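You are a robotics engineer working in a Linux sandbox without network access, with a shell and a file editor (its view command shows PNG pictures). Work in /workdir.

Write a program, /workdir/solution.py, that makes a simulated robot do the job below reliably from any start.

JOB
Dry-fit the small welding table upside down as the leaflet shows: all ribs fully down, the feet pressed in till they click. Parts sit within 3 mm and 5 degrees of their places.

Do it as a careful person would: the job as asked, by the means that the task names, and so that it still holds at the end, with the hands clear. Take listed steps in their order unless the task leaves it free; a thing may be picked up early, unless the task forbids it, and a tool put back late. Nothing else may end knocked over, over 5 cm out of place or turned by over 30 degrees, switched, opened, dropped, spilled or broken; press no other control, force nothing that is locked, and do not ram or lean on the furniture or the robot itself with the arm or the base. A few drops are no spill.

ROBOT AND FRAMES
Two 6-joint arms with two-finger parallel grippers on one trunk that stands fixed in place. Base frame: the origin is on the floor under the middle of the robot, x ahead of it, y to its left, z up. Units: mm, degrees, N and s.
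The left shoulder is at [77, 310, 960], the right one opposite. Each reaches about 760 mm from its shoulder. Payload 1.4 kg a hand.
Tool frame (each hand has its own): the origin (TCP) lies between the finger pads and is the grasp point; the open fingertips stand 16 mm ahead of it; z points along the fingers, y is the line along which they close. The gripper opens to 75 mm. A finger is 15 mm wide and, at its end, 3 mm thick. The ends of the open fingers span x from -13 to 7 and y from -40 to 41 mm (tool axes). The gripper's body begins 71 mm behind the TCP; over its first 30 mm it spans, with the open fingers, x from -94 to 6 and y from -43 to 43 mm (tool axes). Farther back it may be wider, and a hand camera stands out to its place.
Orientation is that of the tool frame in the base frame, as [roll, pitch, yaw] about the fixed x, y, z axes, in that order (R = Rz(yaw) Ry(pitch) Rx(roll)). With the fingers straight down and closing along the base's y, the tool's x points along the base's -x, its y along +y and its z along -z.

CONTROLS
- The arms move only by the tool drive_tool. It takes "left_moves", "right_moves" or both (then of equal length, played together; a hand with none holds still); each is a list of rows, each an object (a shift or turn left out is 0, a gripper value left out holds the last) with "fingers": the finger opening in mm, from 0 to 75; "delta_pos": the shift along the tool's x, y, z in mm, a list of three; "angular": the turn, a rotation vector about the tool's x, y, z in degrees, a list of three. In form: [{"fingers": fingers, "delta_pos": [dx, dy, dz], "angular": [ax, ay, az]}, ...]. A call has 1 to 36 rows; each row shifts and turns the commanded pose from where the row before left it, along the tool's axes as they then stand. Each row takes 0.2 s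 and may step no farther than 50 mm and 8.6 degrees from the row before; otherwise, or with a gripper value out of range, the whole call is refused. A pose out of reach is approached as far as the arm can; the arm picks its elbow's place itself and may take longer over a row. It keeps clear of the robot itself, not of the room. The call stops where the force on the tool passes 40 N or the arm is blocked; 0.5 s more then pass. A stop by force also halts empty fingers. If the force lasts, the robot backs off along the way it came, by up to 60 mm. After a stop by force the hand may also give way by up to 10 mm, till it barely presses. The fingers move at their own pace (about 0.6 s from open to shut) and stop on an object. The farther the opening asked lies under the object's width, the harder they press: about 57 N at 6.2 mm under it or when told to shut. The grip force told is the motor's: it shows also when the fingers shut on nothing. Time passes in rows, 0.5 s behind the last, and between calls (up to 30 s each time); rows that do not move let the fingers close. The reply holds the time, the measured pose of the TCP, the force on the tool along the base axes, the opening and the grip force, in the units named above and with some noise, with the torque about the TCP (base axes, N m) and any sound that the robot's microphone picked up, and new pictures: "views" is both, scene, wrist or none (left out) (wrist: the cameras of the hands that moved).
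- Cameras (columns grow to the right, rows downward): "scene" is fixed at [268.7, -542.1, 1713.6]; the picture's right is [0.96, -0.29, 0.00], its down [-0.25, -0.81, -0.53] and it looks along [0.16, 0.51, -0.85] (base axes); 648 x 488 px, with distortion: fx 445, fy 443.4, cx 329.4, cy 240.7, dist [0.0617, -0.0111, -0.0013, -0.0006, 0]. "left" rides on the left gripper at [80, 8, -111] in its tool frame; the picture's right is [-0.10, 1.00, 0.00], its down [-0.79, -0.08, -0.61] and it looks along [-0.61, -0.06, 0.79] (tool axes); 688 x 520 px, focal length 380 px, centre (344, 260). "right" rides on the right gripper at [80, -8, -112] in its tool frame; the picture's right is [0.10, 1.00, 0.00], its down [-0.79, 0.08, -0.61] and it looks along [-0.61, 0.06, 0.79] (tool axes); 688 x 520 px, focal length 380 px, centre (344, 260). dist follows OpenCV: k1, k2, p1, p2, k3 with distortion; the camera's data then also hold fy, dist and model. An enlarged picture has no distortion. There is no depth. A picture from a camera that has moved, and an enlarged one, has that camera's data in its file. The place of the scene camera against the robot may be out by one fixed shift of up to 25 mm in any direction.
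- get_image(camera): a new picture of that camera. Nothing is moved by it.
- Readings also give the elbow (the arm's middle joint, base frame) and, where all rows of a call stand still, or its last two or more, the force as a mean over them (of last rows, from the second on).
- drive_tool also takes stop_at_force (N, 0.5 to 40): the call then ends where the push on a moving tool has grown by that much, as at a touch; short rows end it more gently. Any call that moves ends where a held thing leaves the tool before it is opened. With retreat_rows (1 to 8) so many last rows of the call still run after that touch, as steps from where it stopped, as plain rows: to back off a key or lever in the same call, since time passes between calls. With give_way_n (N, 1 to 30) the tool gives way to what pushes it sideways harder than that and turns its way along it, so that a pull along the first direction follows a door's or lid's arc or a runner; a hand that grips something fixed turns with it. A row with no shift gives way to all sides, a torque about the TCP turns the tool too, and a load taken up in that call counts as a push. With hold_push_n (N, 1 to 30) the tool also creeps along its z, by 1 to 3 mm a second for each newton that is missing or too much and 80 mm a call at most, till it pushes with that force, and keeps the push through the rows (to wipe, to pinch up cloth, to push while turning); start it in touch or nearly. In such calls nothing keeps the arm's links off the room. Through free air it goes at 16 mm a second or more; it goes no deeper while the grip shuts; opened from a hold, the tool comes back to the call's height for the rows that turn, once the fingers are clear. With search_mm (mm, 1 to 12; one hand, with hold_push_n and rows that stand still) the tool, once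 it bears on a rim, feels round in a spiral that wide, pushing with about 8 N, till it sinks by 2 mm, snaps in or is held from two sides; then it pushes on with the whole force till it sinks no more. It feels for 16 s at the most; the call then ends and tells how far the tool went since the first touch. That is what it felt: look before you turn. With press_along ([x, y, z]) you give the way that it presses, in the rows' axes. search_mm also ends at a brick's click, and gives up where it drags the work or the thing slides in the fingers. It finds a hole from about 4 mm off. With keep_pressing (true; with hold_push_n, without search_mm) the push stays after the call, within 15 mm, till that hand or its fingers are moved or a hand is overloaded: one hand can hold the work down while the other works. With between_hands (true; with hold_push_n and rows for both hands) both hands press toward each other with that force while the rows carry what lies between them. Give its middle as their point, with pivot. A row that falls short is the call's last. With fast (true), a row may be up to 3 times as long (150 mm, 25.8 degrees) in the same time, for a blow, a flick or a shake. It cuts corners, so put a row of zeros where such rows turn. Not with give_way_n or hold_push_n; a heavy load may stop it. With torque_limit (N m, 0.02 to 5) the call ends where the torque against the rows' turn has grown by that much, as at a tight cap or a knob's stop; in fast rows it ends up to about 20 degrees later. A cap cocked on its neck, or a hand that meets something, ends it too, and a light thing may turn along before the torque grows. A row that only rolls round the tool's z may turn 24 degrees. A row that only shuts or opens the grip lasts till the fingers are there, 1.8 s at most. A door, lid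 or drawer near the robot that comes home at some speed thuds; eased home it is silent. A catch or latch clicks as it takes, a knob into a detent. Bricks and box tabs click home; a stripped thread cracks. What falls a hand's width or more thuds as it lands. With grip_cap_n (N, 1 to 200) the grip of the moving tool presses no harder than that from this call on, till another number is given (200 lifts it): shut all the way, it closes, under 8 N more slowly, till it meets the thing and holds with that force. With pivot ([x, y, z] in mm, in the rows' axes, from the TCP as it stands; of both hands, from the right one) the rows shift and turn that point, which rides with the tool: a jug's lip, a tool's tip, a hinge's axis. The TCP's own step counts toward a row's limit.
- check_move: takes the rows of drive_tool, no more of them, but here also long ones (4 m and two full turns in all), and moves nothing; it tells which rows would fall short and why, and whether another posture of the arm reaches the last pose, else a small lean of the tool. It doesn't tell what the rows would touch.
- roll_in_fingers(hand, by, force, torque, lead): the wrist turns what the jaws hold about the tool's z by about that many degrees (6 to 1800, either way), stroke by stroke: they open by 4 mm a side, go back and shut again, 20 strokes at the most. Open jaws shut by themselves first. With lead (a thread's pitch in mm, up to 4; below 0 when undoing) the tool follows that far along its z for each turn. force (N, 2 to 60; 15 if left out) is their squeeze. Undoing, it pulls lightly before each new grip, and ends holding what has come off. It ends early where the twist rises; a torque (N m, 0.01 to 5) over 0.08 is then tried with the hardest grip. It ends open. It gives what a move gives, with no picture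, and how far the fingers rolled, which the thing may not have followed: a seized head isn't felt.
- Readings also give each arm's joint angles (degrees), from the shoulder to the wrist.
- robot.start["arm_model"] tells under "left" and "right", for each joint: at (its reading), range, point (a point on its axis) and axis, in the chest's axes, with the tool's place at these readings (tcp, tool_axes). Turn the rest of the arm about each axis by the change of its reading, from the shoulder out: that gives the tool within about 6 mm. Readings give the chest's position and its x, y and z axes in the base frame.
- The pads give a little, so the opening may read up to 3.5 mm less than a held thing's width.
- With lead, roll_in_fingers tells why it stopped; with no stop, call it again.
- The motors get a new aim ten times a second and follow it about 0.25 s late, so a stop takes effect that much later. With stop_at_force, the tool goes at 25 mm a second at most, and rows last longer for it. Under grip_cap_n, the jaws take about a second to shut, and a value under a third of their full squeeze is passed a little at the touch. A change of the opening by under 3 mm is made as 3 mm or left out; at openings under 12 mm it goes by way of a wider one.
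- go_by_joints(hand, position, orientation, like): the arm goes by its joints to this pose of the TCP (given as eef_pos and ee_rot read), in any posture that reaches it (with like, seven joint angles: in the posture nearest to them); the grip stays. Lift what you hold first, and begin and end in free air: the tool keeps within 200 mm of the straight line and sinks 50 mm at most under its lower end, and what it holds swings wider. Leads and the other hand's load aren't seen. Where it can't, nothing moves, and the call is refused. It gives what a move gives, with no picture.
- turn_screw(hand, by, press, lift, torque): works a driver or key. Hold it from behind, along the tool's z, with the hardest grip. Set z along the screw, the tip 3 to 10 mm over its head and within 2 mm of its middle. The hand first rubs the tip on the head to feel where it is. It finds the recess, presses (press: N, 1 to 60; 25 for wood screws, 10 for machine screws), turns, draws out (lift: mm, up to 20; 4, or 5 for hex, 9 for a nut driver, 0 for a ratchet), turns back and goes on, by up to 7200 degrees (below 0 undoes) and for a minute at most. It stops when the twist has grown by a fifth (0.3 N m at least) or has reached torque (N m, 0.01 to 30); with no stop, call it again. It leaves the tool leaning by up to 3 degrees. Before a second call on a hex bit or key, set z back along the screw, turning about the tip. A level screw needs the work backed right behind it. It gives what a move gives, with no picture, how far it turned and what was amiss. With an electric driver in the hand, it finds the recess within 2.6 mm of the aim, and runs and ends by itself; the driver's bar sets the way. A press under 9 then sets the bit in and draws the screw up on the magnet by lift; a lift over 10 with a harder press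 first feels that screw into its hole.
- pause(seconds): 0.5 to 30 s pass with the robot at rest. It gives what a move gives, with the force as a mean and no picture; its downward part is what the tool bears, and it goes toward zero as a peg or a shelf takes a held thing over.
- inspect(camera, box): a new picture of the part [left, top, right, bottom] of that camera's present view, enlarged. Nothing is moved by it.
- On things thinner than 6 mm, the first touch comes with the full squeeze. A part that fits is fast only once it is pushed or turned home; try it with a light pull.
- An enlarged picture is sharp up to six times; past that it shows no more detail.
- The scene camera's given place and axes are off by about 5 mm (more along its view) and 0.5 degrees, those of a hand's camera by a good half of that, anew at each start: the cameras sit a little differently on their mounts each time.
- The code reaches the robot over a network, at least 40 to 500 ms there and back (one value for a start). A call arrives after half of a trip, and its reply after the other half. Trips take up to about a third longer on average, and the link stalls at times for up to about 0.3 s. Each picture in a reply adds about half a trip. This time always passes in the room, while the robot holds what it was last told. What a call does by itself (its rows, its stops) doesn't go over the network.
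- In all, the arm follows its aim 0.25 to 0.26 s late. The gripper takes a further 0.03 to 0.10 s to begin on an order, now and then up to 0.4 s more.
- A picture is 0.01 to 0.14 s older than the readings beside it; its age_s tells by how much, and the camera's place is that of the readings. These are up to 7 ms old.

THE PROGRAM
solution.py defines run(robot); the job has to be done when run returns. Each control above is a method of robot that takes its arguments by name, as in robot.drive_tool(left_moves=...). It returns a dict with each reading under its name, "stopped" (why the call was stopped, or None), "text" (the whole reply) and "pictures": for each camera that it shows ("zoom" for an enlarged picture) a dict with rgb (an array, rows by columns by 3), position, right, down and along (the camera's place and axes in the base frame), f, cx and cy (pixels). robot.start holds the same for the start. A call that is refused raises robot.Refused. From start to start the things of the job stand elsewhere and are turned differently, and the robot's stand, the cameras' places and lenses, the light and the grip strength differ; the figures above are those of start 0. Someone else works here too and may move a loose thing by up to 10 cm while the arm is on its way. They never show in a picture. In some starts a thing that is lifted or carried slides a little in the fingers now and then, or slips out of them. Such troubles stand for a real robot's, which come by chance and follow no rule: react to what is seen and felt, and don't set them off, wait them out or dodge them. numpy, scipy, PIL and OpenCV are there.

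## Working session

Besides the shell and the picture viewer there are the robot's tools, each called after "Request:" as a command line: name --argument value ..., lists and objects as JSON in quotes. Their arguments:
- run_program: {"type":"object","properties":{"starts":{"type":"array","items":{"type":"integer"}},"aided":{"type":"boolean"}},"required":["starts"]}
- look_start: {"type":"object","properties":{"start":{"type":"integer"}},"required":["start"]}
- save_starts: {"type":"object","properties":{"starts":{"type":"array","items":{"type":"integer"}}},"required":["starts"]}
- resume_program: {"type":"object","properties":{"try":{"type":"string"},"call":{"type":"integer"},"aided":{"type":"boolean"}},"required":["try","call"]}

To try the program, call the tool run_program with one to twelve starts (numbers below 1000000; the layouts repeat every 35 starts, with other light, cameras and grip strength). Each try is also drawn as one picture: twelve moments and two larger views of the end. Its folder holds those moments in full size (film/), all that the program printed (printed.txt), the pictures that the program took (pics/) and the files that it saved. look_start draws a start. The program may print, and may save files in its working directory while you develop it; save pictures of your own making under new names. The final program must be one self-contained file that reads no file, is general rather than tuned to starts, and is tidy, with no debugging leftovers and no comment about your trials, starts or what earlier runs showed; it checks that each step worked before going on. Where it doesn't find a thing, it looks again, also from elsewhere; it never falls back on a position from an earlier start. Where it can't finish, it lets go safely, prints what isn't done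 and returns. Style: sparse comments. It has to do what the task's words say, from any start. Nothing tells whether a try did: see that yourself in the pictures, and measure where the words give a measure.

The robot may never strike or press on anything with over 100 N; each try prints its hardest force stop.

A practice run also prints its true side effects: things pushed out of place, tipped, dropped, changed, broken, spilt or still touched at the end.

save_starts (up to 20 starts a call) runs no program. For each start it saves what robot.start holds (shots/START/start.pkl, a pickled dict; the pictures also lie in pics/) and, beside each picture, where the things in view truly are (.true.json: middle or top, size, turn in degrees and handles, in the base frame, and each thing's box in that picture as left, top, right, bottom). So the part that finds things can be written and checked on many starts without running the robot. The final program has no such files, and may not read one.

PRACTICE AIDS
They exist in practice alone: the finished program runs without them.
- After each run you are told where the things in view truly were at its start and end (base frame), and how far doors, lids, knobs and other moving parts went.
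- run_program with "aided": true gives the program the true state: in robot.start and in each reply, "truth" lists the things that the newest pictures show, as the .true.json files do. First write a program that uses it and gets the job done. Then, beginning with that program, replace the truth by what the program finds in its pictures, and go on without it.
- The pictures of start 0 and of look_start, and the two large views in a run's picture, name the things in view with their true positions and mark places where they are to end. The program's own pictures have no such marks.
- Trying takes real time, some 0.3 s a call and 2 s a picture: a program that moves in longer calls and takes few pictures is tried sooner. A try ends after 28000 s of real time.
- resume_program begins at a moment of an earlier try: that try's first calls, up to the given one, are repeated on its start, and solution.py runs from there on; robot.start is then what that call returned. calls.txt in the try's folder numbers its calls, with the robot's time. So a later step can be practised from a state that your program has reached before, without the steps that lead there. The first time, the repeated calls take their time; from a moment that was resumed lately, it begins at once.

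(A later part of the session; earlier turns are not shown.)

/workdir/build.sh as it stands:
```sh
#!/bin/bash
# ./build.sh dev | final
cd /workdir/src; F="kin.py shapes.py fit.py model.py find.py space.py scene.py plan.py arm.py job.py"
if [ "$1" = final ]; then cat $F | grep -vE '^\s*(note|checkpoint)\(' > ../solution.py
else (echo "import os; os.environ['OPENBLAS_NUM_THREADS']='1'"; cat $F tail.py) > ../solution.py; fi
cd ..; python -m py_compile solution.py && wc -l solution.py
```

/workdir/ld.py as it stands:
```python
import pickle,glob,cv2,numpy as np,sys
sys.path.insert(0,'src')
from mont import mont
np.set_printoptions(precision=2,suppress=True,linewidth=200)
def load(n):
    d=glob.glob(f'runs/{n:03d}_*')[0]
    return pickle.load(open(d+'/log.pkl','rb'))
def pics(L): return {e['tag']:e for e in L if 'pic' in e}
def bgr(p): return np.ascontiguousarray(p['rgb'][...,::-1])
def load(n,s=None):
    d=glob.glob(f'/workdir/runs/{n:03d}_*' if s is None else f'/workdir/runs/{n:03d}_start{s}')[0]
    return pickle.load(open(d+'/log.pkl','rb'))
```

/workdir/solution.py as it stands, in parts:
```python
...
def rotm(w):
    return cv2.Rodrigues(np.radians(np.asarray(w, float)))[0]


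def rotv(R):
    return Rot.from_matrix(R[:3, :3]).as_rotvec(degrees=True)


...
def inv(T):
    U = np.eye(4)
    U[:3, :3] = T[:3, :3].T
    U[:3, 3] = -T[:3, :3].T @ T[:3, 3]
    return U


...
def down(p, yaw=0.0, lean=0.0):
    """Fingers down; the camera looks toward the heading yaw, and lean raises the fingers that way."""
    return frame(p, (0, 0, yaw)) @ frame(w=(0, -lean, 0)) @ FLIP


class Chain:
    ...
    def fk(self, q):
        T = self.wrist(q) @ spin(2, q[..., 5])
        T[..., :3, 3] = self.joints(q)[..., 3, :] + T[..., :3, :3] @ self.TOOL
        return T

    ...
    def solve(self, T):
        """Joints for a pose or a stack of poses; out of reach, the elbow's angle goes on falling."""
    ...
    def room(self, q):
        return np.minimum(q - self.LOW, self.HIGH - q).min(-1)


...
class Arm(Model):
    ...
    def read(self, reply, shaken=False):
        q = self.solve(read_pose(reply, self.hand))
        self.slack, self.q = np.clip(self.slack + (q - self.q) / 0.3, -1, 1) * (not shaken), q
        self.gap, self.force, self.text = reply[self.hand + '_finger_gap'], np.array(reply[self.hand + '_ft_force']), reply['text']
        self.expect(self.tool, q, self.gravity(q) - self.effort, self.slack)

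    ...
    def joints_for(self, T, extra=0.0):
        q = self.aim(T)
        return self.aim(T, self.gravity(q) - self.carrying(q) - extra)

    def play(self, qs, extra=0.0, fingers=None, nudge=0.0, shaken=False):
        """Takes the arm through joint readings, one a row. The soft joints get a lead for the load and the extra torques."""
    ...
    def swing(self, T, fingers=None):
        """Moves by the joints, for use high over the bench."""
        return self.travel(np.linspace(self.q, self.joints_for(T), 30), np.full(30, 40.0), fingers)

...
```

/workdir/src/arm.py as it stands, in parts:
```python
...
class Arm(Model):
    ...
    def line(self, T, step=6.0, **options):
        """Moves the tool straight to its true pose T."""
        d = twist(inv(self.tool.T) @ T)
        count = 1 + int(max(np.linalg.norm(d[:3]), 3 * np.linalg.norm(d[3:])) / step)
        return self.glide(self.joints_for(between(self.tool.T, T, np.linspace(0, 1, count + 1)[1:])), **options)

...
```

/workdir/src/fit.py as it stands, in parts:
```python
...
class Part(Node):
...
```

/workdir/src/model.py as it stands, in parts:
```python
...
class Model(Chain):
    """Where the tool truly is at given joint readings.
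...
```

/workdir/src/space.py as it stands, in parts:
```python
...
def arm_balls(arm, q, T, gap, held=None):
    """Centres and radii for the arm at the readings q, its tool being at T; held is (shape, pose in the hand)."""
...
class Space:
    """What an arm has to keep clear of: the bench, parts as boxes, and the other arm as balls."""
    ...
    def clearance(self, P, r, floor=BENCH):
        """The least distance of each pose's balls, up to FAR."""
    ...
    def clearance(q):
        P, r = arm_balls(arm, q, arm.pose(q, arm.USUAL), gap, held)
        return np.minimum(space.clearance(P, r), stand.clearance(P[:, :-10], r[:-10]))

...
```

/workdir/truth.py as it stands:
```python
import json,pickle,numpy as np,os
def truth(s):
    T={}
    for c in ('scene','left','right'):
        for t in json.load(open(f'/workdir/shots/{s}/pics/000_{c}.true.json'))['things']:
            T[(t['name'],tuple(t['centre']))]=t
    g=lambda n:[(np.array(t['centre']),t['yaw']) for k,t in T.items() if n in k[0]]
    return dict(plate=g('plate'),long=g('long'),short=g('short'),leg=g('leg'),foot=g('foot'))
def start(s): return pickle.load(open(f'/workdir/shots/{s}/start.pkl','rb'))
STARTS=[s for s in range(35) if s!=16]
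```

```bash
cd /workdir && W=700 ./L 20 25 'REPLY|REFUSED|go ' 24; python - <<'E'
from dev import *
st=start(25); print(st['text'][:1500]); print(st.keys())
E
```

```text
293 0 go right 37 22.19
299 666 go left 25 40.00
300 670 REPLY drive_tool None left hand out of reach, approached as far as the arm can: row 20 (row 20: the arm would meet the robot's body; short by 12.0 mm and 3.0 degrees)|left joints allow a turn about the tool's z of: [140.0, -130.0]
300 670 go right 40 18.70
319 709 letting go [-0.3 0.0 0.0 0.0 0.0 -0.0]
322 714 go right 60 22.04
323 719 go left 66 17.56
324 725 REPLY drive_tool None left hand out of reach, approached as far as the arm can: row 25 (row 25: the arm can't take that pose from this posture; short by 9.0 mm and 1.0 degrees)|left joints allow a turn about the tool's z of: [80.0, 0.0]
time: 0.0
left_eef_pos: [308.4, 128.8, 1006.2]
left_ee_rot: [179.9, 0.4, 179.8]
left_ft_force: [-1.2, -0.4, 0.1]
left_wrist_torque: [-0.01, -0.02, 0.0]
left_finger_gap: 74.9
left_finger_force: 0.1
left_joint angles: [30.5, 14.9, 0.0, 81.7, 83.2, 90.3, 30.3]
left_elbow: [136.0, 255.0, 1214.9]
right_eef_pos: [305.0, -301.9, 1004.2]
right_ee_rot: [-179.8, -0.2, -179.9]
right_ft_force: [-0.3, 0.3, -0.1]
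right_wrist_torque: [0.01, -0.01, -0.02]
right_finger_gap: 74.9
right_finger_force: 0.1
right_joint angles: [-0.2, 4.0, 0.0, 95.0, 81.2, 90.2, -0.3]
right_elbow: [98.0, -299.9, 1222.9]
chest position: [0.1, -0.1, 960.0]
chest axes: [[1.0, 0.0, 0.0], [0.0, 1.0, 0.0], [0.0, 0.0, 1.0]]
dict_keys(['stopped', 'text', 'time', 'left_eef_pos', 'left_ee_rot', 'left_ft_force', 'left_wrist_torque', 'left_finger_gap', 'left_finger_force', 'left_joint angles', 'left_elbow', 'right_eef_pos', 'right_ee_rot', 'right_ft_force', 'right_wrist_torque', 'right_finger_gap', 'right_finger_force', 'right_joint angles', 'right_elbow', 'chest position', 'chest axes', 'pictures', 'arm_model'])
```

```bash
cd /workdir && cat > /tmp/probe.py <<'E'

def run(robot):
    import pickle
    arm = Arm(robot, 'left'); rng = np.random.default_rng(0); out = []
    T0 = arm.fk(arm.sent)
    while len(out) < 500:
        az = rng.uniform(-110, 60)
        at = arm.base + rotm((0, 0, az)) @ (rng.uniform(100, 330), 0, rng.uniform(-130, 110))
        T = down(at, az + rng.uniform(-90, 90), rng.uniform(-15, 60))
        q = arm.solve(T)
        if arm.room(q) < 3: continue
        D = inv(T0) @ T
        r = robot.check_move(left_moves=[{'delta_pos': D[:3, 3].tolist(), 'angular': rotv(D).tolist()}])
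        out.append((q, T, r['text']))
    pickle.dump((arm.base, out), open('probe.pkl', 'wb'))
E
echo '{}' > conf.json; ./build.sh final; cat /tmp/probe.py >> solution.py
```

```text
1559 solution.py
```

Request:
run_program --starts '[25]'

```text
start 25: the program ran to its end; ended at 24 s after 501 calls; force stops 0; side effects: none; picture: runs/021_start25/film.png
truly, at the start (base frame, mm): slotted table plate middle [396.0, 1.0, 743.0], turned -10.0 degrees; long tabbed rib middle [437.0, 278.0, 773.0], turned -6.0 degrees; long tabbed rib middle [434.0, 242.0, 773.0], turned -6.0 degrees; long tabbed rib middle [430.0, 207.0, 773.0], turned -6.0 degrees; long tabbed rib middle [426.0, 171.0, 773.0], turned -6.0 degrees; short cross rib middle [488.0, -256.0, 770.0], turned -6.0 degrees; short cross rib middle [484.0, -292.0, 770.0], turned -6.0 degrees; short cross rib middle [481.0, -328.0, 770.0], turned -6.0 degrees; short cross rib middle [477.0, -364.0, 770.0], turned -6.0 degrees; short cross rib middle [474.0, -400.0, 770.0], turned -6.0 degrees; short cross rib middle [470.0, -436.0, 770.0], turned -6.0 degrees; square tube leg middle [336.0, 386.0, 800.0], turned 89.0 degrees; square tube leg middle [252.0, 397.0, 800.0], turned 62.0 degrees; square tube leg middle [436.0, 402.0, 800.0], turned -97.0 degrees; square tube leg middle [230.0, 310.0, 800.0], turned 15.0 degrees; push-in foot middle [284.0, -533.0, 752.0], turned -20.0 degrees
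truly, at the end (base frame, mm): slotted table plate middle [396.0, 1.0, 743.0], turned -10.0 degrees; long tabbed rib middle [437.0, 278.0, 773.0], turned -6.0 degrees; long tabbed rib middle [434.0, 242.0, 773.0], turned -6.0 degrees; long tabbed rib middle [430.0, 207.0, 773.0], turned -6.0 degrees; long tabbed rib middle [426.0, 171.0, 773.0], turned -6.0 degrees; short cross rib middle [488.0, -256.0, 770.0], turned -6.0 degrees; short cross rib middle [484.0, -292.0, 770.0], turned -6.0 degrees; short cross rib middle [481.0, -328.0, 770.0], turned -6.0 degrees; short cross rib middle [477.0, -364.0, 770.0], turned -6.0 degrees; short cross rib middle [474.0, -400.0, 770.0], turned -6.0 degrees; short cross rib middle [470.0, -436.0, 770.0], turned -6.0 degrees; square tube leg middle [336.0, 386.0, 800.0], turned 89.0 degrees; square tube leg middle [252.0, 397.0, 800.0], turned 62.0 degrees; square tube leg middle [436.0, 402.0, 800.0], turned -97.0 degrees; square tube leg middle [230.0, 310.0, 800.0], turned 15.0 degrees; push-in foot middle [284.0, -533.0, 752.0], turned -20.0 degrees
```

```bash
cd /workdir && cat > t34.py <<'E'
from dev import *
import pickle,re,collections
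base,out=pickle.load(open('runs/021_start25/probe.pkl','rb'))
print(collections.Counter(re.sub(r'[-\d.]+','#',t)[:200] for _,_,t in out).most_common(8))
arm=Model(start(25),'left')
q=np.array([o[0] for o in out]);T=np.array([o[1] for o in out]);bad=np.array(["body" in o[2] for o in out])
P,r=arm_balls(arm,q,T,0)
G=P[:,:-10];rg=r[:-10]
d_axis=(np.hypot(G[...,0]-base[0],G[...,1]-base[1])-rg).min(1)
minx=(G[...,0]-rg).min(1); minz=(G[...,2]-rg).min(1)
st=Space([Part('stand',np.eye(4))]).clearance(G,rg,0)
d_pole=(np.hypot(G[...,0],G[...,1])-rg).min(1)
for i in np.flatnonzero(bad)[:60]: print(np.round(q[i]),np.round(T[i,:3,3]),'axis %.0f stand %.0f pole %.0f'%(d_axis[i],st[i],d_pole[i]))
print('good min', np.sort(d_axis[~bad])[:20].round(), np.sort(st[~bad])[:10].round(), np.sort(d_pole[~bad])[:10].round())
E
python t34.py
```

```text
[('every row is in reach', 375), ("left hand would fall short: row # (row #: the arm would meet the robot's body; short by # mm and # degrees; no clear posture reaches the last pose from here; it does with the tool turned by [#, #, #] ", 62), ("left hand would fall short: row # (row #: the arm would meet the robot's body; short by # mm and # degrees; no clear posture reaches the last pose from here)", 55), ("left hand would fall short: row # (row #: the arm would meet the robot's body; short by # mm and # degrees; another posture of the arm reaches the last pose)", 5), ('left hand would fall short: row # (row #: joint # at its end (# is at the shoulder); short by # mm and # degrees; another posture of the arm reaches the last pose)', 2), ('left hand would fall short: row # (row #: joint # at its end (# is at the shoulder); short by # mm and # degrees; no clear posture reaches the last pose from here)', 1)]
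[-39. -19. 150.  42.  -2. -12.] [170. 204. 852.] axis 32 stand -6 pole 218
[-105.   -7.  142.   40.   -2.  -24.] [  2. 125. 849.] axis 85 stand -30 pole 36
[ 16. -49. 163.  39. -29. -44.] [186. 393. 864.] axis 58 stand 12 pole 275
[-69.   6. 133.  48.   4. -30.] [ 93. 114. 845.] axis 121 stand -33 pole 101
[ -2. -75. 140.  56.  10.   6.] [ 202.  271. 1024.] axis -15 stand 40 pole 271
[-43. -43. 139.  68.   4.  13.] [145. 220. 944.] axis 4 stand 40 pole 201
[-113.  -18.  117.   54.  -16.  -28.] [ -21.   49. 1002.] axis 135 stand 40 pole -3
[-55. -68. 151.  58.  49.  44.] [ 40. 145. 968.] axis 22 stand 40 pole 134
[-92.   1. 130.  52.   7. -71.] [ -8.  77. 876.] axis 188 stand -3 pole 23
[ 13. -43. 146.  61.  -1.  -4.] [176. 328. 915.] axis -14 stand 36 pole 279
[-80.   4. 131.  31.   3.  13.] [109.  32. 851.] axis 142 stand -28 pole 61
[-79.  16. 115.  48.   9.  86.] [138.  -6. 853.] axis 268 stand -26 pole 52
[ -4. -67. 163.  66. -41. -63.] [142. 374. 878.] axis 13 stand -1 pole 238
[ -9. -83. 172.  45.  -2.  -2.] [203. 283. 858.] axis -18 stand -12 pole 277
[-58.  -3. 133.  49.  18.  90.] [177. 100. 864.] axis 184 stand -0 pole 128
[ 26. -51. 145.  50. -17. -23.] [197. 405. 952.] axis 35 stand 40 pole 293
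[-105.  -63.  141.   55.  -25.  -21.] [  75.  136. 1005.] axis 18 stand 40 pole 130
[-83.  11. 122.  57.   9. -41.] [ 33.  79. 870.] axis 173 stand -9 pole 33
[-117.  -22.  123.   48.  -21.  -31.] [-26.  49. 992.] axis 137 stand 40 pole 7
[-34. -36. 160.  26.   9.  15.] [206. 184. 859.] axis 43 stand 23 pole 228
[-99.  -2. 124.  59. -41. -93.] [ 95.  44. 915.] axis 203 stand 37 pole 21
[-68.  21. 113.  44.   2.  52.] [201.  18. 836.] axis 254 stand 7 pole 124
[ 41. -35. 162.  41.   9.  37.] [148. 377. 832.] axis 52 stand -27 pole 349
[-112.  -29.  157.    9.  -14.  -15.] [ -7.  56. 883.] axis 99 stand 4 pole 22
[-100.   -3.   93.   83.  -22.  -74.] [  36.   32. 1036.] axis 216 stand 40 pole -4
[-92.   8. 117.  58.  -1.  17.] [ 65.  58. 895.] axis 144 stand 17 pole -6
[  9. -59. 145.  39. -23. -15.] [ 249.  385. 1005.] axis 53 stand 40 pole 309
[-86.   9. 131.  41.  -2.  59.] [123.  68. 833.] axis 201 stand -45 pole 42
[ 41. -38. 164.  24. -26. -37.] [163. 452. 850.] axis 69 stand -2 pole 327
[ -9. -84. 161.  55.  41.  30.] [162. 192. 928.] axis 2 stand 24 pole 217
[-103.  -43.  151.   39.  -10.  -15.] [ 37. 114. 908.] axis 41 stand 29 pole 68
[-74. -31. 153.  53. -15. -74.] [ 96. 175. 860.] axis 80 stand -19 pole 151
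[-107.    2.  119.   54.   -1.  -20.] [-24.  69. 902.] axis 140 stand 24 pole -12
[ 17. -64. 150.  57. -22. -25.] [176. 381. 944.] axis 14 stand 40 pole 265
[-132.  -54.  155.   56.  -31.  -50.] [ 18. 169. 901.] axis 52 stand 22 pole 124
[ -3. -46. 168.  31. -38. -51.] [209. 367. 848.] axis 66 stand -20 pole 260
[ 34. -38. 142.  69.  12.  58.] [156. 369. 922.] axis 70 stand 40 pole 352
[-106.  -13.  125.   38.    7.   12.] [-29.  23. 949.] axis 141 stand 40 pole -8
[  21.  -18.  151.   60.  -33. -113.] [153. 396. 853.] axis 86 stand -20 pole 358
[-45. -53. 163.  43.  -3.  -5.] [155. 210. 857.] axis -13 stand -15 pole 213
[-83. -51. 166.  40.  27.  43.] [ 28. 160. 852.] axis 51 stand -27 pole 116
[-70.  -4. 144.  37.  45.  85.] [ 53.  70. 853.] axis 167 stand -25 pole 52
[-137.    5.  140.   43.  -57. -101.] [-13.  72. 853.] axis 175 stand -44 pole 55
[ 75. -64. 160.  75.  48.  77.] [167. 333. 895.] axis 9 stand 18 pole 310
[-121.  -21.  153.   -2.  -26.  -20.] [-43.  13. 910.] axis 158 stand 17 pole 20
[-69.  24. 101.  60.  -0.   3.] [171.  24. 873.] axis 198 stand -1 pole 130
[-129.    5.  126.   39.  -57.  -78.] [-36.   1. 907.] axis 243 stand 9 pole 17
[ 18. -28. 149.  64.   7. -53.] [163. 275. 888.] axis 65 stand 9 pole 230
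[-111.  -15.  115.   78.  -50.  -88.] [  77.   69. 1016.] axis 166 stand 40 pole 45
[-118.   -9.  145.   48.   -4.   46.] [ 31. 152. 850.] axis 113 stand -28 pole 90
[-13. -58. 158.  56.   5.  12.] [162. 270. 880.] axis 5 stand 0 pole 266
[ 48. -41. 147.  39. -14. -19.] [176. 465. 928.] axis 58 stand 40 pole 338
[ 35. -85. 163.  44.  -4.  -3.] [189. 402. 928.] axis 2 stand 28 pole 300
[  15.  -33.  152.   71.  -27. -109.] [143. 361. 877.] axis 55 stand -3 pole 306
[-83. -57. 147.  67.   7.  15.] [ 64. 199. 928.] axis 8 stand 40 pole 144
[ 43. -19. 153.  15.  -6. -10.] [227. 469. 854.] axis 87 stand 18 pole 369
[ 63. -25. 155.  50.  -1. -23.] [120. 381. 849.] axis 32 stand -30 pole 290
[-97.   4. 131.  21.  34.  53.] [-44.  -9. 866.] axis 234 stand -13 pole -25
[-87. -15. 130.  25.  29.  30.] [ 18. -21. 967.] axis 191 stand 40 pole -17
[-60.  -4. 159.   3. -54. -63.] [266. 167. 832.] axis 152 stand -58 pole 163
good min [-15.  -4.   6.   7.   8.  17.  18.  19.  22.  28.  31.  33.  35.  36.  37.  37.  38.  39.  39.  39.] [-46. -15.  -4.  -1.  -1.  -1.  -0.   1.   1.   3.] [-18.   1.   4.  11.  12.  16.  24.  26.  27.  27.]
```

```bash
cd /workdir && cat >> t34.py <<'E'
print('----')
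def box(c,h): 
    d=np.abs(G-np.array(c))-np.array(h); return ((np.sqrt((np.maximum(d,0)**2).sum(-1))+np.minimum(d.max(-1),0))-rg).min(1)
up=np.array([(cdist(G[i],P[i,-10:-6])-rg[:,None]-55).min() for i in range(len(G))])
own=box((77,310,900),(45,45,100)); pole=box((0,0,1200),(30,30,500))
for i in np.flatnonzero(bad):
    if st[i]>22 and pole[i]>35 : print(np.round(q[i]),'own %.0f upper %.0f stand %.0f pole %.0f'%(own[i],up[i],st[i],pole[i]))
print([ (k,(~bad&(v<t)).sum()) for k,v,t in (('own',own,30),('up',up,20),('st',st,22),('pole',pole,35))])
E
python t34.py | sed -n '/----/,$p'
```

```text
----
[ -2. -75. 140.  56.  10.   6.] own -17 upper -27 stand 40 pole 231
[-43. -43. 139.  68.   4.  13.] own 3 upper -25 stand 40 pole 159
[-55. -68. 151.  58.  49.  44.] own -27 upper -42 stand 40 pole 99
[ 13. -43. 146.  61.  -1.  -4.] own -27 upper -35 stand 36 pole 244
[ 26. -51. 145.  50. -17. -23.] own -27 upper -28 stand 40 pole 255
[-105.  -63.  141.   55.  -25.  -21.] own -19 upper -25 stand 40 pole 90
[-34. -36. 160.  26.   9.  15.] own -20 upper -8 stand 23 pole 186
[  9. -59. 145.  39. -23. -15.] own -9 upper -14 stand 40 pole 270
[ -9. -84. 161.  55.  41.  30.] own -57 upper -44 stand 24 pole 176
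[ 17. -64. 150.  57. -22. -25.] own -31 upper -44 stand 40 pole 228
[ 34. -38. 142.  69.  12.  58.] own -4 upper 9 stand 40 pole 312
[ 48. -41. 147.  39. -14. -19.] own -13 upper -15 stand 40 pole 300
[ 35. -85. 163.  44.  -4.  -3.] own -63 upper -39 stand 28 pole 264
[-83. -57. 147.  67.   7.  15.] own -30 upper -31 stand 40 pole 108
[-99. -43. 146.  70. -19. -67.] own 20 upper -9 stand 34 pole 108
[-26. -39. 144.  73.   8.  78.] own -7 upper -6 stand 35 pole 189
[ 54. -45. 146.  72.  19.  69.] own -25 upper -14 stand 35 pole 310
[ -7. -38. 148.  74.  41.  96.] own -14 upper -11 stand 34 pole 176
[-41. -43. 148.  65.  24.  67.] own 13 upper -6 stand 25 pole 132
[-18. -47. 156.  45.   6.  13.] own -57 upper -50 stand 28 pole 224
[ 31. -56. 146.  59.   5.   8.] own -33 upper -39 stand 40 pole 262
[-35. -76. 151.  69. -24. -29.] own -27 upper -34 stand 40 pole 223
[-56. -42. 144.  43.  -7. -10.] own 8 upper -21 stand 40 pole 138
[-31. -37. 144.  76.  22.  99.] own -10 upper -6 stand 32 pole 155
[ -9. -56. 147.  48. -32. -32.] own -17 upper -22 stand 40 pole 225
[-29. -24. 141.  70.   5. -36.] own 4 upper 7 stand 33 pole 160
[ 78. -41. 147.  48.  51.  58.] own 37 upper 30 stand 40 pole 367
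[ 28. -54. 156.  42.  25.  30.] own -19 upper -21 stand 40 pole 302
[ 10. -69. 145.  81.  53.  62.] own -49 upper -50 stand 40 pole 174
[('own', np.int64(44)), ('up', np.int64(46)), ('st', np.int64(23)), ('pole', np.int64(29))]
```

```bash
cd /workdir && W=160 ./L 19 25 'still|poised|landed' 60
```

```text
138 297   still [0.9 -0.9 -1.8] [-0.1 2.8 -0.9 -3.5 -0.3 -0.5] [0.8 -1.6 4.0 -0.7 0.7 0.3]
139 300   still [0.8 0.2 0.0] [1.1 0.1 -0.1 -1.0 1.1 2.5] [0.9 -2.9 4.5 0.9 0.8 0.5]
140 303   still [1.2 0.3 -0.8] [0.5 1.7 -1.4 -0.6 -1.7 0.1] [0.4 -2.9 4.5 1.4 0.3 -0.6]
141 306   still [1.2 -1.0 1.6] [0.2 0.7 -4.9 2.6 -0.2 -0.2] [0.1 -3.7 5.1 1.6 1.1 -0.7]
141 306 poised [1.3 -3.8 9.8 -6.1 -0.1 0.0]
142 308 landed [-1.4 -2.8 6.3 -5.9 0.2 -0.1]
156 342   still [0.7 -0.7 -0.8] [-0.1 2.6 -2.7 0.6 1.7 -1.0] [0.0 0.0 0.0 0.0 0.0 0.0]
164 365   still [-0.2 -0.8 0.7] [-0.6 0.6 -2.6 4.3 -0.5 -3.0] [0.0 0.0 0.0 0.0 0.0 0.0]
167 369   still [0.1 0.5 -1.6] [0.5 -0.7 5.1 -6.4 0.5 0.9] [0.2 -0.3 1.2 -2.0 0.2 1.4]
168 372   still [-0.2 -1.0 -1.2] [-0.6 3.5 -3.8 3.9 0.3 0.1] [0.0 0.1 -1.1 0.9 0.0 1.0]
169 374   still [0.4 0.2 1.1] [-0.5 -2.2 1.6 -1.4 -1.0 -0.2] [0.3 -1.5 0.6 -0.8 -0.1 0.9]
169 374 poised [0.2 -0.3 47.6 -0.1 -0.2 -0.0]
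170 376 landed [-1.8 1.0 38.3 0.1 0.3 0.0]
181 399   still [0.3 -0.9 -1.0] [-1.0 1.5 -0.1 -1.7 -0.1 -1.7] [0.0 0.0 0.0 0.0 0.0 0.0]
188 418   still [0.1 -2.2 -0.6] [-1.7 -1.3 3.8 -0.7 0.0 -4.0] [0.0 0.0 0.0 0.0 0.0 0.0]
189 420   still [-0.0 -1.9 -2.4] [-2.0 -1.6 8.7 -7.2 -0.9 -1.1] [0.8 0.6 -1.7 0.3 -0.0 1.8]
190 423   still [-1.1 -0.2 -1.5] [0.3 1.7 0.5 0.2 -1.0 0.9] [1.7 1.3 -5.6 3.6 0.4 2.3]
193 427   still [0.1 0.6 0.3] [0.9 2.9 -5.7 4.5 0.8 0.4] [1.5 0.5 -5.9 3.5 0.8 1.9]
193 427 poised [0.7 0.0 46.8 0.0 0.2 0.0]
194 429 landed [-0.9 1.9 42.0 -0.0 0.2 0.1]
208 457   still [1.0 -0.7 -1.0] [-0.7 5.1 -6.1 4.3 -1.1 -2.7] [0.0 0.0 0.0 0.0 0.0 0.0]
215 477   still [1.9 -0.9 0.1] [-1.4 4.1 -8.3 4.6 0.6 -2.8] [0.0 0.0 0.0 0.0 0.0 0.0]
216 480   still [0.5 -0.1 1.6] [-0.5 -2.3 1.2 -0.7 -0.5 -0.3] [0.6 -1.9 3.7 -2.1 -0.3 1.3]
219 483   still [-0.7 -1.2 -2.2] [-1.0 1.6 1.5 -0.2 -0.6 1.0] [0.8 -0.8 3.2 -1.7 -0.0 1.4]
220 486   still [-0.9 -0.8 0.3] [-0.6 -1.6 2.1 1.1 -0.9 -0.7] [1.3 -1.6 2.5 -1.7 0.2 1.0]
221 489   still [0.3 0.4 -3.4] [0.1 7.7 -7.6 2.8 -0.5 -0.6] [1.6 -0.9 1.5 -2.2 0.7 1.3]
222 492   still [-2.6 -1.1 -0.8] [0.2 -3.0 6.9 0.1 -0.0 -0.1] [1.5 -4.3 5.0 -3.4 0.9 1.6]
223 495   still [0.9 1.6 2.8] [1.1 -1.2 -3.2 0.5 0.4 1.2] [1.4 -3.0 1.9 -3.5 0.9 1.7]
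223 495 poised [1.7 -0.7 49.3 -0.3 -0.2 -0.0]
224 497 landed [-2.0 2.7 38.3 0.5 0.6 -0.0]
237 526   still [1.0 0.2 0.5] [0.5 2.3 -5.4 4.6 -0.5 -2.7] [0.0 0.0 0.0 0.0 0.0 0.0]
244 545   still [-1.6 -1.2 -3.9] [0.1 0.9 6.9 -3.2 0.1 -2.0] [0.0 0.0 0.0 0.0 0.0 0.0]
245 548   still [1.8 -1.7 0.6] [-2.1 2.6 -6.4 4.4 0.8 -3.2] [-0.1 -0.4 -3.1 1.5 -0.1 0.9]
246 550   still [2.7 1.0 3.4] [-0.6 4.6 -16.4 8.7 -0.0 -1.8] [0.9 -1.5 -0.2 -0.5 -0.4 2.3]
247 554   still [-1.9 -1.4 -4.6] [-0.2 -2.5 15.0 -9.4 -0.1 0.8] [1.2 -3.6 7.2 -4.4 -0.4 3.1]
248 556   still [-2.5 -1.4 -2.9] [0.7 -2.4 10.7 -3.9 1.4 0.5] [1.3 -2.5 0.5 -0.2 -0.3 2.7]
251 560   still [1.7 3.0 8.4] [0.9 -2.6 -13.5 8.9 -2.3 -1.1] [0.9 -1.4 -4.4 1.5 -0.9 2.5]
252 563   still [-2.7 -1.6 -3.6] [0.2 -4.2 15.8 -7.2 -0.3 -1.8] [0.5 -0.3 1.7 -2.4 0.1 3.0]
253 566   still [1.8 3.0 1.5] [1.5 3.2 -9.3 0.9 -0.2 0.9] [0.5 1.6 -5.4 0.8 0.2 3.8]
254 569   still [-0.2 0.6 0.3] [0.6 6.7 -14.0 10.1 -0.3 -1.0] [-0.2 0.1 -1.2 0.4 0.3 3.4]
254 569 poised [0.5 0.3 46.8 0.2 0.2 0.2]
255 571 landed [-1.6 2.2 38.3 0.5 0.4 -0.0]
268 598   still [0.6 -0.4 -1.9] [0.4 3.7 -1.8 -1.0 1.8 -2.7] [0.0 0.0 0.0 0.0 0.0 0.0]
276 617   still [-0.3 -0.9 1.9] [-0.2 -3.7 1.5 2.2 -0.1 -2.4] [0.0 0.0 0.0 0.0 0.0 0.0]
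279 621   still [-0.7 -1.2 -2.5] [0.6 1.1 4.5 -3.7 0.9 -3.5] [0.1 1.7 -0.7 -1.0 0.0 1.1]
280 624   still [-0.7 -1.1 1.4] [0.3 -3.1 1.7 2.1 0.7 -0.8] [-0.2 1.2 -2.7 0.7 -0.3 2.7]
281 627   still [-0.4 -0.5 -1.1] [-0.6 0.5 1.9 -1.4 -1.8 -2.8] [-0.3 2.6 -3.4 -0.2 -0.7 3.0]
282 630   still [-0.3 -1.2 0.2] [0.1 -0.1 -0.5 2.8 2.0 1.9] [-0.0 2.3 -4.3 0.4 0.1 4.3]
283 632   still [0.7 0.4 -0.2] [-0.2 0.1 0.4 -2.0 0.6 -0.1] [-0.1 2.4 -4.1 -0.9 -0.7 3.4]
283 632 poised [0.5 -0.6 46.3 -0.1 -0.1 -0.0]
284 634 landed [-1.6 0.5 41.0 0.2 0.4 -0.1]
296 658   still [0.3 1.4 1.1] [1.9 3.3 -8.4 8.4 -0.2 -1.8] [0.0 0.0 0.0 0.0 0.0 0.0]
304 681   still [0.3 -0.2 0.9] [-0.8 -1.3 -0.1 1.3 -1.2 -2.9] [0.0 0.0 0.0 0.0 0.0 0.0]
307 684   still [-1.4 -1.3 -0.2] [0.2 0.3 -0.0 3.5 -1.1 0.4] [0.4 0.6 0.1 -0.6 0.5 1.3]
308 687   still [-0.4 -1.1 0.6] [-0.5 0.4 -2.1 5.1 -0.1 0.8] [0.3 0.4 0.1 -2.1 1.0 1.1]
309 690   still [0.1 -2.5 -1.7] [-2.1 0.9 2.8 -0.1 -0.6 -2.8] [0.5 0.3 1.0 -4.4 1.1 0.8]
310 693   still [0.7 0.5 2.1] [-0.4 -2.7 -0.9 1.3 0.2 -0.7] [1.5 -0.2 -0.2 -4.4 1.3 2.0]
311 696   still [-1.3 0.1 0.0] [1.9 -1.4 2.1 -1.0 0.5 1.4] [1.6 1.0 0.2 -5.0 1.2 2.4]
311 696 poised [-0.1 1.3 46.5 -0.0 -0.0 0.0]
312 698 landed [-2.0 1.0 39.1 0.1 0.6 -0.0]
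```

```bash
cd /workdir && cat > /tmp/probe.py <<'E'

def run(robot):
    import pickle
    rng = np.random.default_rng(0); out = []
    arm = Arm(robot, 'left')
    F = arm.FRICTION
    alt = lambda a, b, n: np.linspace(a, b, n) * (-1) ** np.arange(n)
    pats = {
      'now': alt(1.6, .5, 10)[:, None] * F,
      'anti': alt(1.6, .5, 10)[:, None] * F * (1, 1, -1, 1, 1, 1),
      'anti2': alt(1.6, .5, 10)[:, None] * F * (1, 1, -1, -1, 1, 1),
      'slow': np.repeat(alt(1.6, .4, 8), 2)[:, None] * F,
      'long': alt(1.8, .2, 20)[:, None] * F,
      'longanti': alt(1.8, .2, 20)[:, None] * F * (1, 1, -1, 1, 1, 1),
      'slowlong': np.repeat(alt(1.8, .3, 15), 2)[:, None] * F,
      'big': alt(2.8, .3, 20)[:, None] * F * (1, .7, 1, 1, 1, 1),
    }
    for name, T in (('far', down((530, 150, 960), -20, 35)), ('mid', down((430, 150, 940), -20, 15)), ('near', down((320, 200, 940), -20, 10))):
        arm.swing(T, 0)
        q0 = arm.joints_for(T)
        for rep in range(7):
            for k, p in pats.items():
                off = rng.normal(size=6) * 0.8
                qs = np.vstack([[q0 + off] * 2, np.tile(q0, (len(p) + 2, 1))])
                arm.play(qs, 0.0, None, np.vstack([np.zeros((3, 6)), p, np.zeros((1, 6))]), True)
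                a = arm.q - q0; x = arm.fk(arm.q)[:3, 3] - arm.fk(q0)[:3, 3]
                arm.read(robot.pause(seconds=1.0))
                out.append((name, k, q0, off, a, arm.q - q0, x, 'short' in arm.text))
    pickle.dump(out, open('probe.pkl', 'wb'))
E
./build.sh final; cat /tmp/probe.py >> solution.py
```

```text
1559 solution.py
```

Request:
run_program --starts '[25,18,3]'

```text
start 25: the program ran to its end; ended at 1092 s after 340 calls; force stops 0; side effects: none; picture: runs/022_start25/film.png
truly, at the start (base frame, mm): slotted table plate middle [396.0, 1.0, 743.0], turned -10.0 degrees; long tabbed rib middle [437.0, 278.0, 773.0], turned -6.0 degrees; long tabbed rib middle [434.0, 242.0, 773.0], turned -6.0 degrees; long tabbed rib middle [430.0, 207.0, 773.0], turned -6.0 degrees; long tabbed rib middle [426.0, 171.0, 773.0], turned -6.0 degrees; short cross rib middle [488.0, -256.0, 770.0], turned -6.0 degrees; short cross rib middle [484.0, -292.0, 770.0], turned -6.0 degrees; short cross rib middle [481.0, -328.0, 770.0], turned -6.0 degrees; short cross rib middle [477.0, -364.0, 770.0], turned -6.0 degrees; short cross rib middle [474.0, -400.0, 770.0], turned -6.0 degrees; short cross rib middle [470.0, -436.0, 770.0], turned -6.0 degrees; square tube leg middle [336.0, 386.0, 800.0], turned 89.0 degrees; square tube leg middle [252.0, 397.0, 800.0], turned 62.0 degrees; square tube leg middle [436.0, 402.0, 800.0], turned -97.0 degrees; square tube leg middle [230.0, 310.0, 800.0], turned 15.0 degrees; push-in foot middle [284.0, -533.0, 752.0], turned -20.0 degrees
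truly, at the end (base frame, mm): slotted table plate middle [396.0, 1.0, 743.0], turned -10.0 degrees; long tabbed rib middle [437.0, 278.0, 773.0], turned -6.0 degrees; long tabbed rib middle [434.0, 242.0, 773.0], turned -6.0 degrees; long tabbed rib middle [430.0, 207.0, 773.0], turned -6.0 degrees; long tabbed rib middle [426.0, 171.0, 773.0], turned -6.0 degrees; short cross rib middle [488.0, -256.0, 770.0], turned -6.0 degrees; short cross rib middle [484.0, -292.0, 770.0], turned -6.0 degrees; short cross rib middle [481.0, -328.0, 770.0], turned -6.0 degrees; short cross rib middle [477.0, -364.0, 770.0], turned -6.0 degrees; short cross rib middle [474.0, -400.0, 770.0], turned -6.0 degrees; short cross rib middle [470.0, -436.0, 770.0], turned -6.0 degrees; square tube leg middle [336.0, 386.0, 800.0], turned 89.0 degrees; square tube leg middle [252.0, 397.0, 800.0], turned 62.0 degrees; square tube leg middle [436.0, 402.0, 800.0], turned -97.0 degrees; square tube leg middle [230.0, 310.0, 800.0], turned 15.0 degrees; push-in foot middle [284.0, -533.0, 752.0], turned -20.0 degrees

start 18: the program ran to its end; ended at 1134 s after 340 calls; force stops 0; side effects: none; picture: runs/022_start18/film.png
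truly, at the start (base frame, mm): slotted table plate middle [481.0, -38.0, 743.0], turned 10.0 degrees; long tabbed rib middle [489.0, 347.0, 773.0], turned 3.0 degrees; long tabbed rib middle [492.0, 311.0, 773.0], turned 3.0 degrees; long tabbed rib middle [494.0, 275.0, 773.0], turned 3.0 degrees; long tabbed rib middle [496.0, 239.0, 773.0], turned 3.0 degrees; short cross rib middle [515.0, -205.0, 770.0], turned 1.0 degrees; short cross rib middle [515.0, -241.0, 770.0], turned 1.0 degrees; short cross rib middle [516.0, -277.0, 770.0], turned 1.0 degrees; short cross rib middle [517.0, -313.0, 770.0], turned 1.0 degrees; short cross rib middle [517.0, -349.0, 770.0], turned 1.0 degrees; short cross rib middle [518.0, -385.0, 770.0], turned 1.0 degrees; square tube leg middle [594.0, 155.0, 800.0], turned 25.0 degrees; square tube leg middle [539.0, 425.0, 800.0], turned 158.0 degrees; square tube leg middle [269.0, 258.0, 800.0], turned 172.0 degrees; square tube leg middle [394.0, 480.0, 800.0], turned -154.0 degrees; push-in foot middle [648.0, -264.0, 752.0], turned -101.0 degrees
truly, at the end (base frame, mm): slotted table plate middle [481.0, -38.0, 743.0], turned 10.0 degrees; long tabbed rib middle [489.0, 347.0, 773.0], turned 3.0 degrees; long tabbed rib middle [492.0, 311.0, 773.0], turned 3.0 degrees; long tabbed rib middle [494.0, 275.0, 773.0], turned 3.0 degrees; long tabbed rib middle [496.0, 239.0, 773.0], turned 3.0 degrees; short cross rib middle [515.0, -205.0, 770.0], turned 1.0 degrees; short cross rib middle [515.0, -241.0, 770.0], turned 1.0 degrees; short cross rib middle [516.0, -277.0, 770.0], turned 1.0 degrees; short cross rib middle [517.0, -313.0, 770.0], turned 1.0 degrees; short cross rib middle [517.0, -349.0, 770.0], turned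 1.0 degrees; short cross rib middle [518.0, -385.0, 770.0], turned 1.0 degrees; square tube leg middle [594.0, 155.0, 800.0], turned 25.0 degrees; square tube leg middle [539.0, 425.0, 800.0], turned 158.0 degrees; square tube leg middle [269.0, 258.0, 800.0], turned 172.0 degrees; square tube leg middle [394.0, 480.0, 800.0], turned -154.0 degrees; push-in foot middle [648.0, -264.0, 752.0], turned -101.0 degrees

start 3: the program ran to its end; ended at 1106 s after 340 calls; force stops 0; side effects: none; picture: runs/022_start3/film.png
truly, at the start (base frame, mm): slotted table plate middle [438.0, -8.0, 743.0], turned 4.0 degrees; long tabbed rib middle [427.0, 281.0, 773.0], turned 24.0 degrees; long tabbed rib middle [441.0, 248.0, 773.0], turned 24.0 degrees; long tabbed rib middle [456.0, 215.0, 773.0], turned 24.0 degrees; long tabbed rib middle [470.0, 182.0, 773.0], turned 24.0 degrees; short cross rib middle [488.0, -242.0, 770.0], turned -2.0 degrees; short cross rib middle [486.0, -278.0, 770.0], turned -2.0 degrees; short cross rib middle [485.0, -314.0, 770.0], turned -2.0 degrees; short cross rib middle [484.0, -350.0, 770.0], turned -2.0 degrees; short cross rib middle [483.0, -386.0, 770.0], turned -2.0 degrees; short cross rib middle [482.0, -422.0, 770.0], turned -2.0 degrees; square tube leg middle [371.0, 482.0, 800.0], turned 94.0 degrees; square tube leg middle [570.0, 386.0, 800.0], turned 105.0 degrees; square tube leg middle [306.0, 388.0, 800.0], turned 80.0 degrees; square tube leg middle [402.0, 385.0, 800.0], turned -79.0 degrees; push-in foot middle [241.0, 81.0, 752.0], turned -139.0 degrees
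truly, at the end (base frame, mm): slotted table plate middle [438.0, -8.0, 743.0], turned 4.0 degrees; long tabbed rib middle [427.0, 281.0, 773.0], turned 24.0 degrees; long tabbed rib middle [441.0, 248.0, 773.0], turned 24.0 degrees; long tabbed rib middle [456.0, 215.0, 773.0], turned 24.0 degrees; long tabbed rib middle [470.0, 182.0, 773.0], turned 24.0 degrees; short cross rib middle [488.0, -242.0, 770.0], turned -2.0 degrees; short cross rib middle [486.0, -278.0, 770.0], turned -2.0 degrees; short cross rib middle [485.0, -314.0, 770.0], turned -2.0 degrees; short cross rib middle [484.0, -350.0, 770.0], turned -2.0 degrees; short cross rib middle [483.0, -386.0, 770.0], turned -2.0 degrees; short cross rib middle [482.0, -422.0, 770.0], turned -2.0 degrees; square tube leg middle [371.0, 482.0, 800.0], turned 94.0 degrees; square tube leg middle [570.0, 386.0, 800.0], turned 105.0 degrees; square tube leg middle [306.0, 388.0, 800.0], turned 80.0 degrees; square tube leg middle [402.0, 385.0, 800.0], turned -79.0 degrees; push-in foot middle [241.0, 81.0, 752.0], turned -139.0 degrees
```

```bash
cd /workdir && cat > t35.py <<'E'
import pickle,numpy as np,sys
np.set_printoptions(precision=2,suppress=True,linewidth=200)
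O=[(s,)+o for s in (25,18,3) for o in pickle.load(open(f'runs/{sys.argv[1]}_start{s}/probe.pkl','rb'))]
print(sum(o[-1] for o in O))
for n in ('far','mid','near'):
    print(n,[o[3] for o in O if o[1]==n][0])
    for k in dict.fromkeys(o[2] for o in O):
        A=np.array([[o[5] for o in O if o[:3]==(s,n,k)] for s in (25,18,3)]);B=np.array([[o[6] for o in O if o[:3]==(s,n,k)] for s in (25,18,3)]);X=np.array([[o[7] for o in O if o[:3]==(s,n,k)] for s in (25,18,3)])
        f=lambda v:' '.join('%4.0f'%(x*100) for x in v)
        print('%-9s'%k,'mean',f(A.mean((0,1))),'| sd',f(np.sqrt(A.var(1,ddof=1).mean(0))),'| creep',f(np.sqrt(((B-A)**2).mean((0,1)))[1:4]),'| x rms',np.sqrt((X**2).mean((0,1))),np.sqrt(X.var(1,ddof=1).mean(0)))
E
python t35.py 022
```

```text
0
far [-17.3   27.13  79.05  37.59   1.77   2.08]
now       mean    3   57  -44    7    2   -6 | sd    8   40   41   22   12   12 | creep    4    7    7 | x rms [1.87 0.89 2.78] [1.2  0.79 1.92]
anti      mean    5   54  -41   19    2   -5 | sd    6   30   21   15   10   12 | creep    4    7    7 | x rms [1.27 0.46 2.74] [0.79 0.48 1.54]
anti2     mean    2   56  -44   14    3    2 | sd    7   29   30   20   12    9 | creep    3    5    5 | x rms [1.48 0.64 2.78] [0.86 0.6  1.81]
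slow      mean    5   58  -35    1    5   -2 | sd    8   31   41   23   15    9 | creep    3    6    6 | x rms [1.9  0.66 3.04] [1.33 0.67 1.2 ]
long      mean    5   61  -54   25    7   -0 | sd    6   28   35   24    9    8 | creep    3    5    5 | x rms [1.55 0.47 2.52] [0.94 0.44 1.21]
longanti  mean    9   64  -63   33    7    2 | sd    6   28   30   15    8   10 | creep    2    4    4 | x rms [1.65 0.55 2.38] [0.86 0.53 1.39]
slowlong  mean    7   62  -45   17   13    3 | sd    7   30   40   25    9    8 | creep    4    7    7 | x rms [1.69 0.41 3.09] [1.24 0.43 1.63]
big       mean    7   65  -60   23    5   -2 | sd    6   41   59   27   11   11 | creep    5   10    8 | x rms [2.14 0.74 2.7 ] [1.51 0.73 1.69]
mid [-21.96  24.23  82.93  56.85  -0.22  -1.97]
now       mean    2   80  -61    2   12    7 | sd   18   22   43   27   10   13 | creep    3    5    6 | x rms [2.52 1.39 2.73] [1.38 1.04 1.09]
anti      mean   -4   81  -53   -1    6    2 | sd   16   22   37   23   11   12 | creep    5    7    6 | x rms [2.13 1.45 3.05] [1.14 0.76 0.95]
anti2     mean   -4   91  -70   11    7    2 | sd   17   27   39   20    8   10 | creep    3    4    4 | x rms [2.34 1.56 2.89] [1.25 0.83 0.92]
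slow      mean  -13   83  -63   -2    3   -7 | sd   16   21   32   25   11   17 | creep    4    6    6 | x rms [2.26 2.17 2.77] [0.87 0.99 1.22]
long      mean  -12   68  -60    8    3   -7 | sd   11   25   38   23    7    8 | creep    4    5    5 | x rms [1.92 1.86 2.04] [1.1  0.71 0.9 ]
longanti  mean  -11   77  -59    3   -1   -6 | sd   12   21   32   23   10   13 | creep    1    2    2 | x rms [1.97 1.67 2.5 ] [0.84 0.49 0.77]
slowlong  mean   -8   72  -59    8    9   -3 | sd   14   27   38   26    8   10 | creep    3    5    5 | x rms [1.96 1.73 2.25] [1.15 0.77 1.07]
big       mean   -8   71  -50    0    6    3 | sd   15   28   47   26    9   12 | creep    4    6    6 | x rms [2.14 1.54 2.66] [1.52 0.68 1.19]
near [-20.84   2.57 109.68  56.94   0.14  -0.88]
now       mean  -41   21   -6  -14   -5  -33 | sd   18   21   19   23    9   21 | creep    1    2    1 | x rms [0.85 2.42 1.34] [0.89 0.77 1.19]
anti      mean  -47   24   -2  -19   -6  -31 | sd   15   17   13   25    7   21 | creep    3    3    3 | x rms [1.   2.59 1.35] [1.01 0.65 0.91]
anti2     mean  -41   24   -3  -14   -2  -27 | sd   17   14   13   22   10   17 | creep    3    3    3 | x rms [0.83 2.35 1.25] [0.82 0.61 0.8 ]
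slow      mean  -44   21   -4  -18   -4  -28 | sd   17   23   23   24    9   20 | creep    3    3    3 | x rms [0.95 2.55 1.57] [0.94 0.8  1.48]
long      mean  -39   17   -1  -15   -3  -24 | sd   19   14   16   22    9   20 | creep    3    3    3 | x rms [0.79 2.26 1.28] [0.83 0.77 1.13]
longanti  mean  -46   19    6  -22   -9  -33 | sd   16   14   14   22    7   18 | creep    3    3    3 | x rms [0.81 2.39 1.37] [0.82 0.65 0.83]
slowlong  mean  -45   25   -5   -9    1  -28 | sd   17   20   17   23   10   18 | creep    3    3    4 | x rms [0.78 2.6  1.43] [0.72 0.73 1.21]
big       mean  -47   23   -6  -12   -6  -31 | sd   17   19   13   23    9   16 | creep    2    3    3 | x rms [1.04 2.57 1.19] [1.03 0.61 0.93]
```

```bash
cd /workdir && cat > t36.py <<'E'
import pickle,numpy as np,sys,cv2
from PIL import Image,ImageDraw
im=Image.new('RGB',(1400,900),'white');d=ImageDraw.Draw(im)
for si,s in enumerate((25,18,3)):
    O=pickle.load(open(f'runs/{sys.argv[1]}_start{s}/probe.pkl','rb'))
    A=np.array([o[4] for o in O])
    for j in range(6):
        y0=75+j*150
        d.line([(0,y0),(1400,y0)],fill='grey');d.text((2,y0-60),'j%d (+-1.5deg)'%(j+1),fill='black')
        d.line([(10+i*8,y0-a*50) for i,a in enumerate(A[:,j])],fill=('red','green','blue')[si])
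im.save('v/a.png')
E
python t36.py 022
```

```text
(no output)
```

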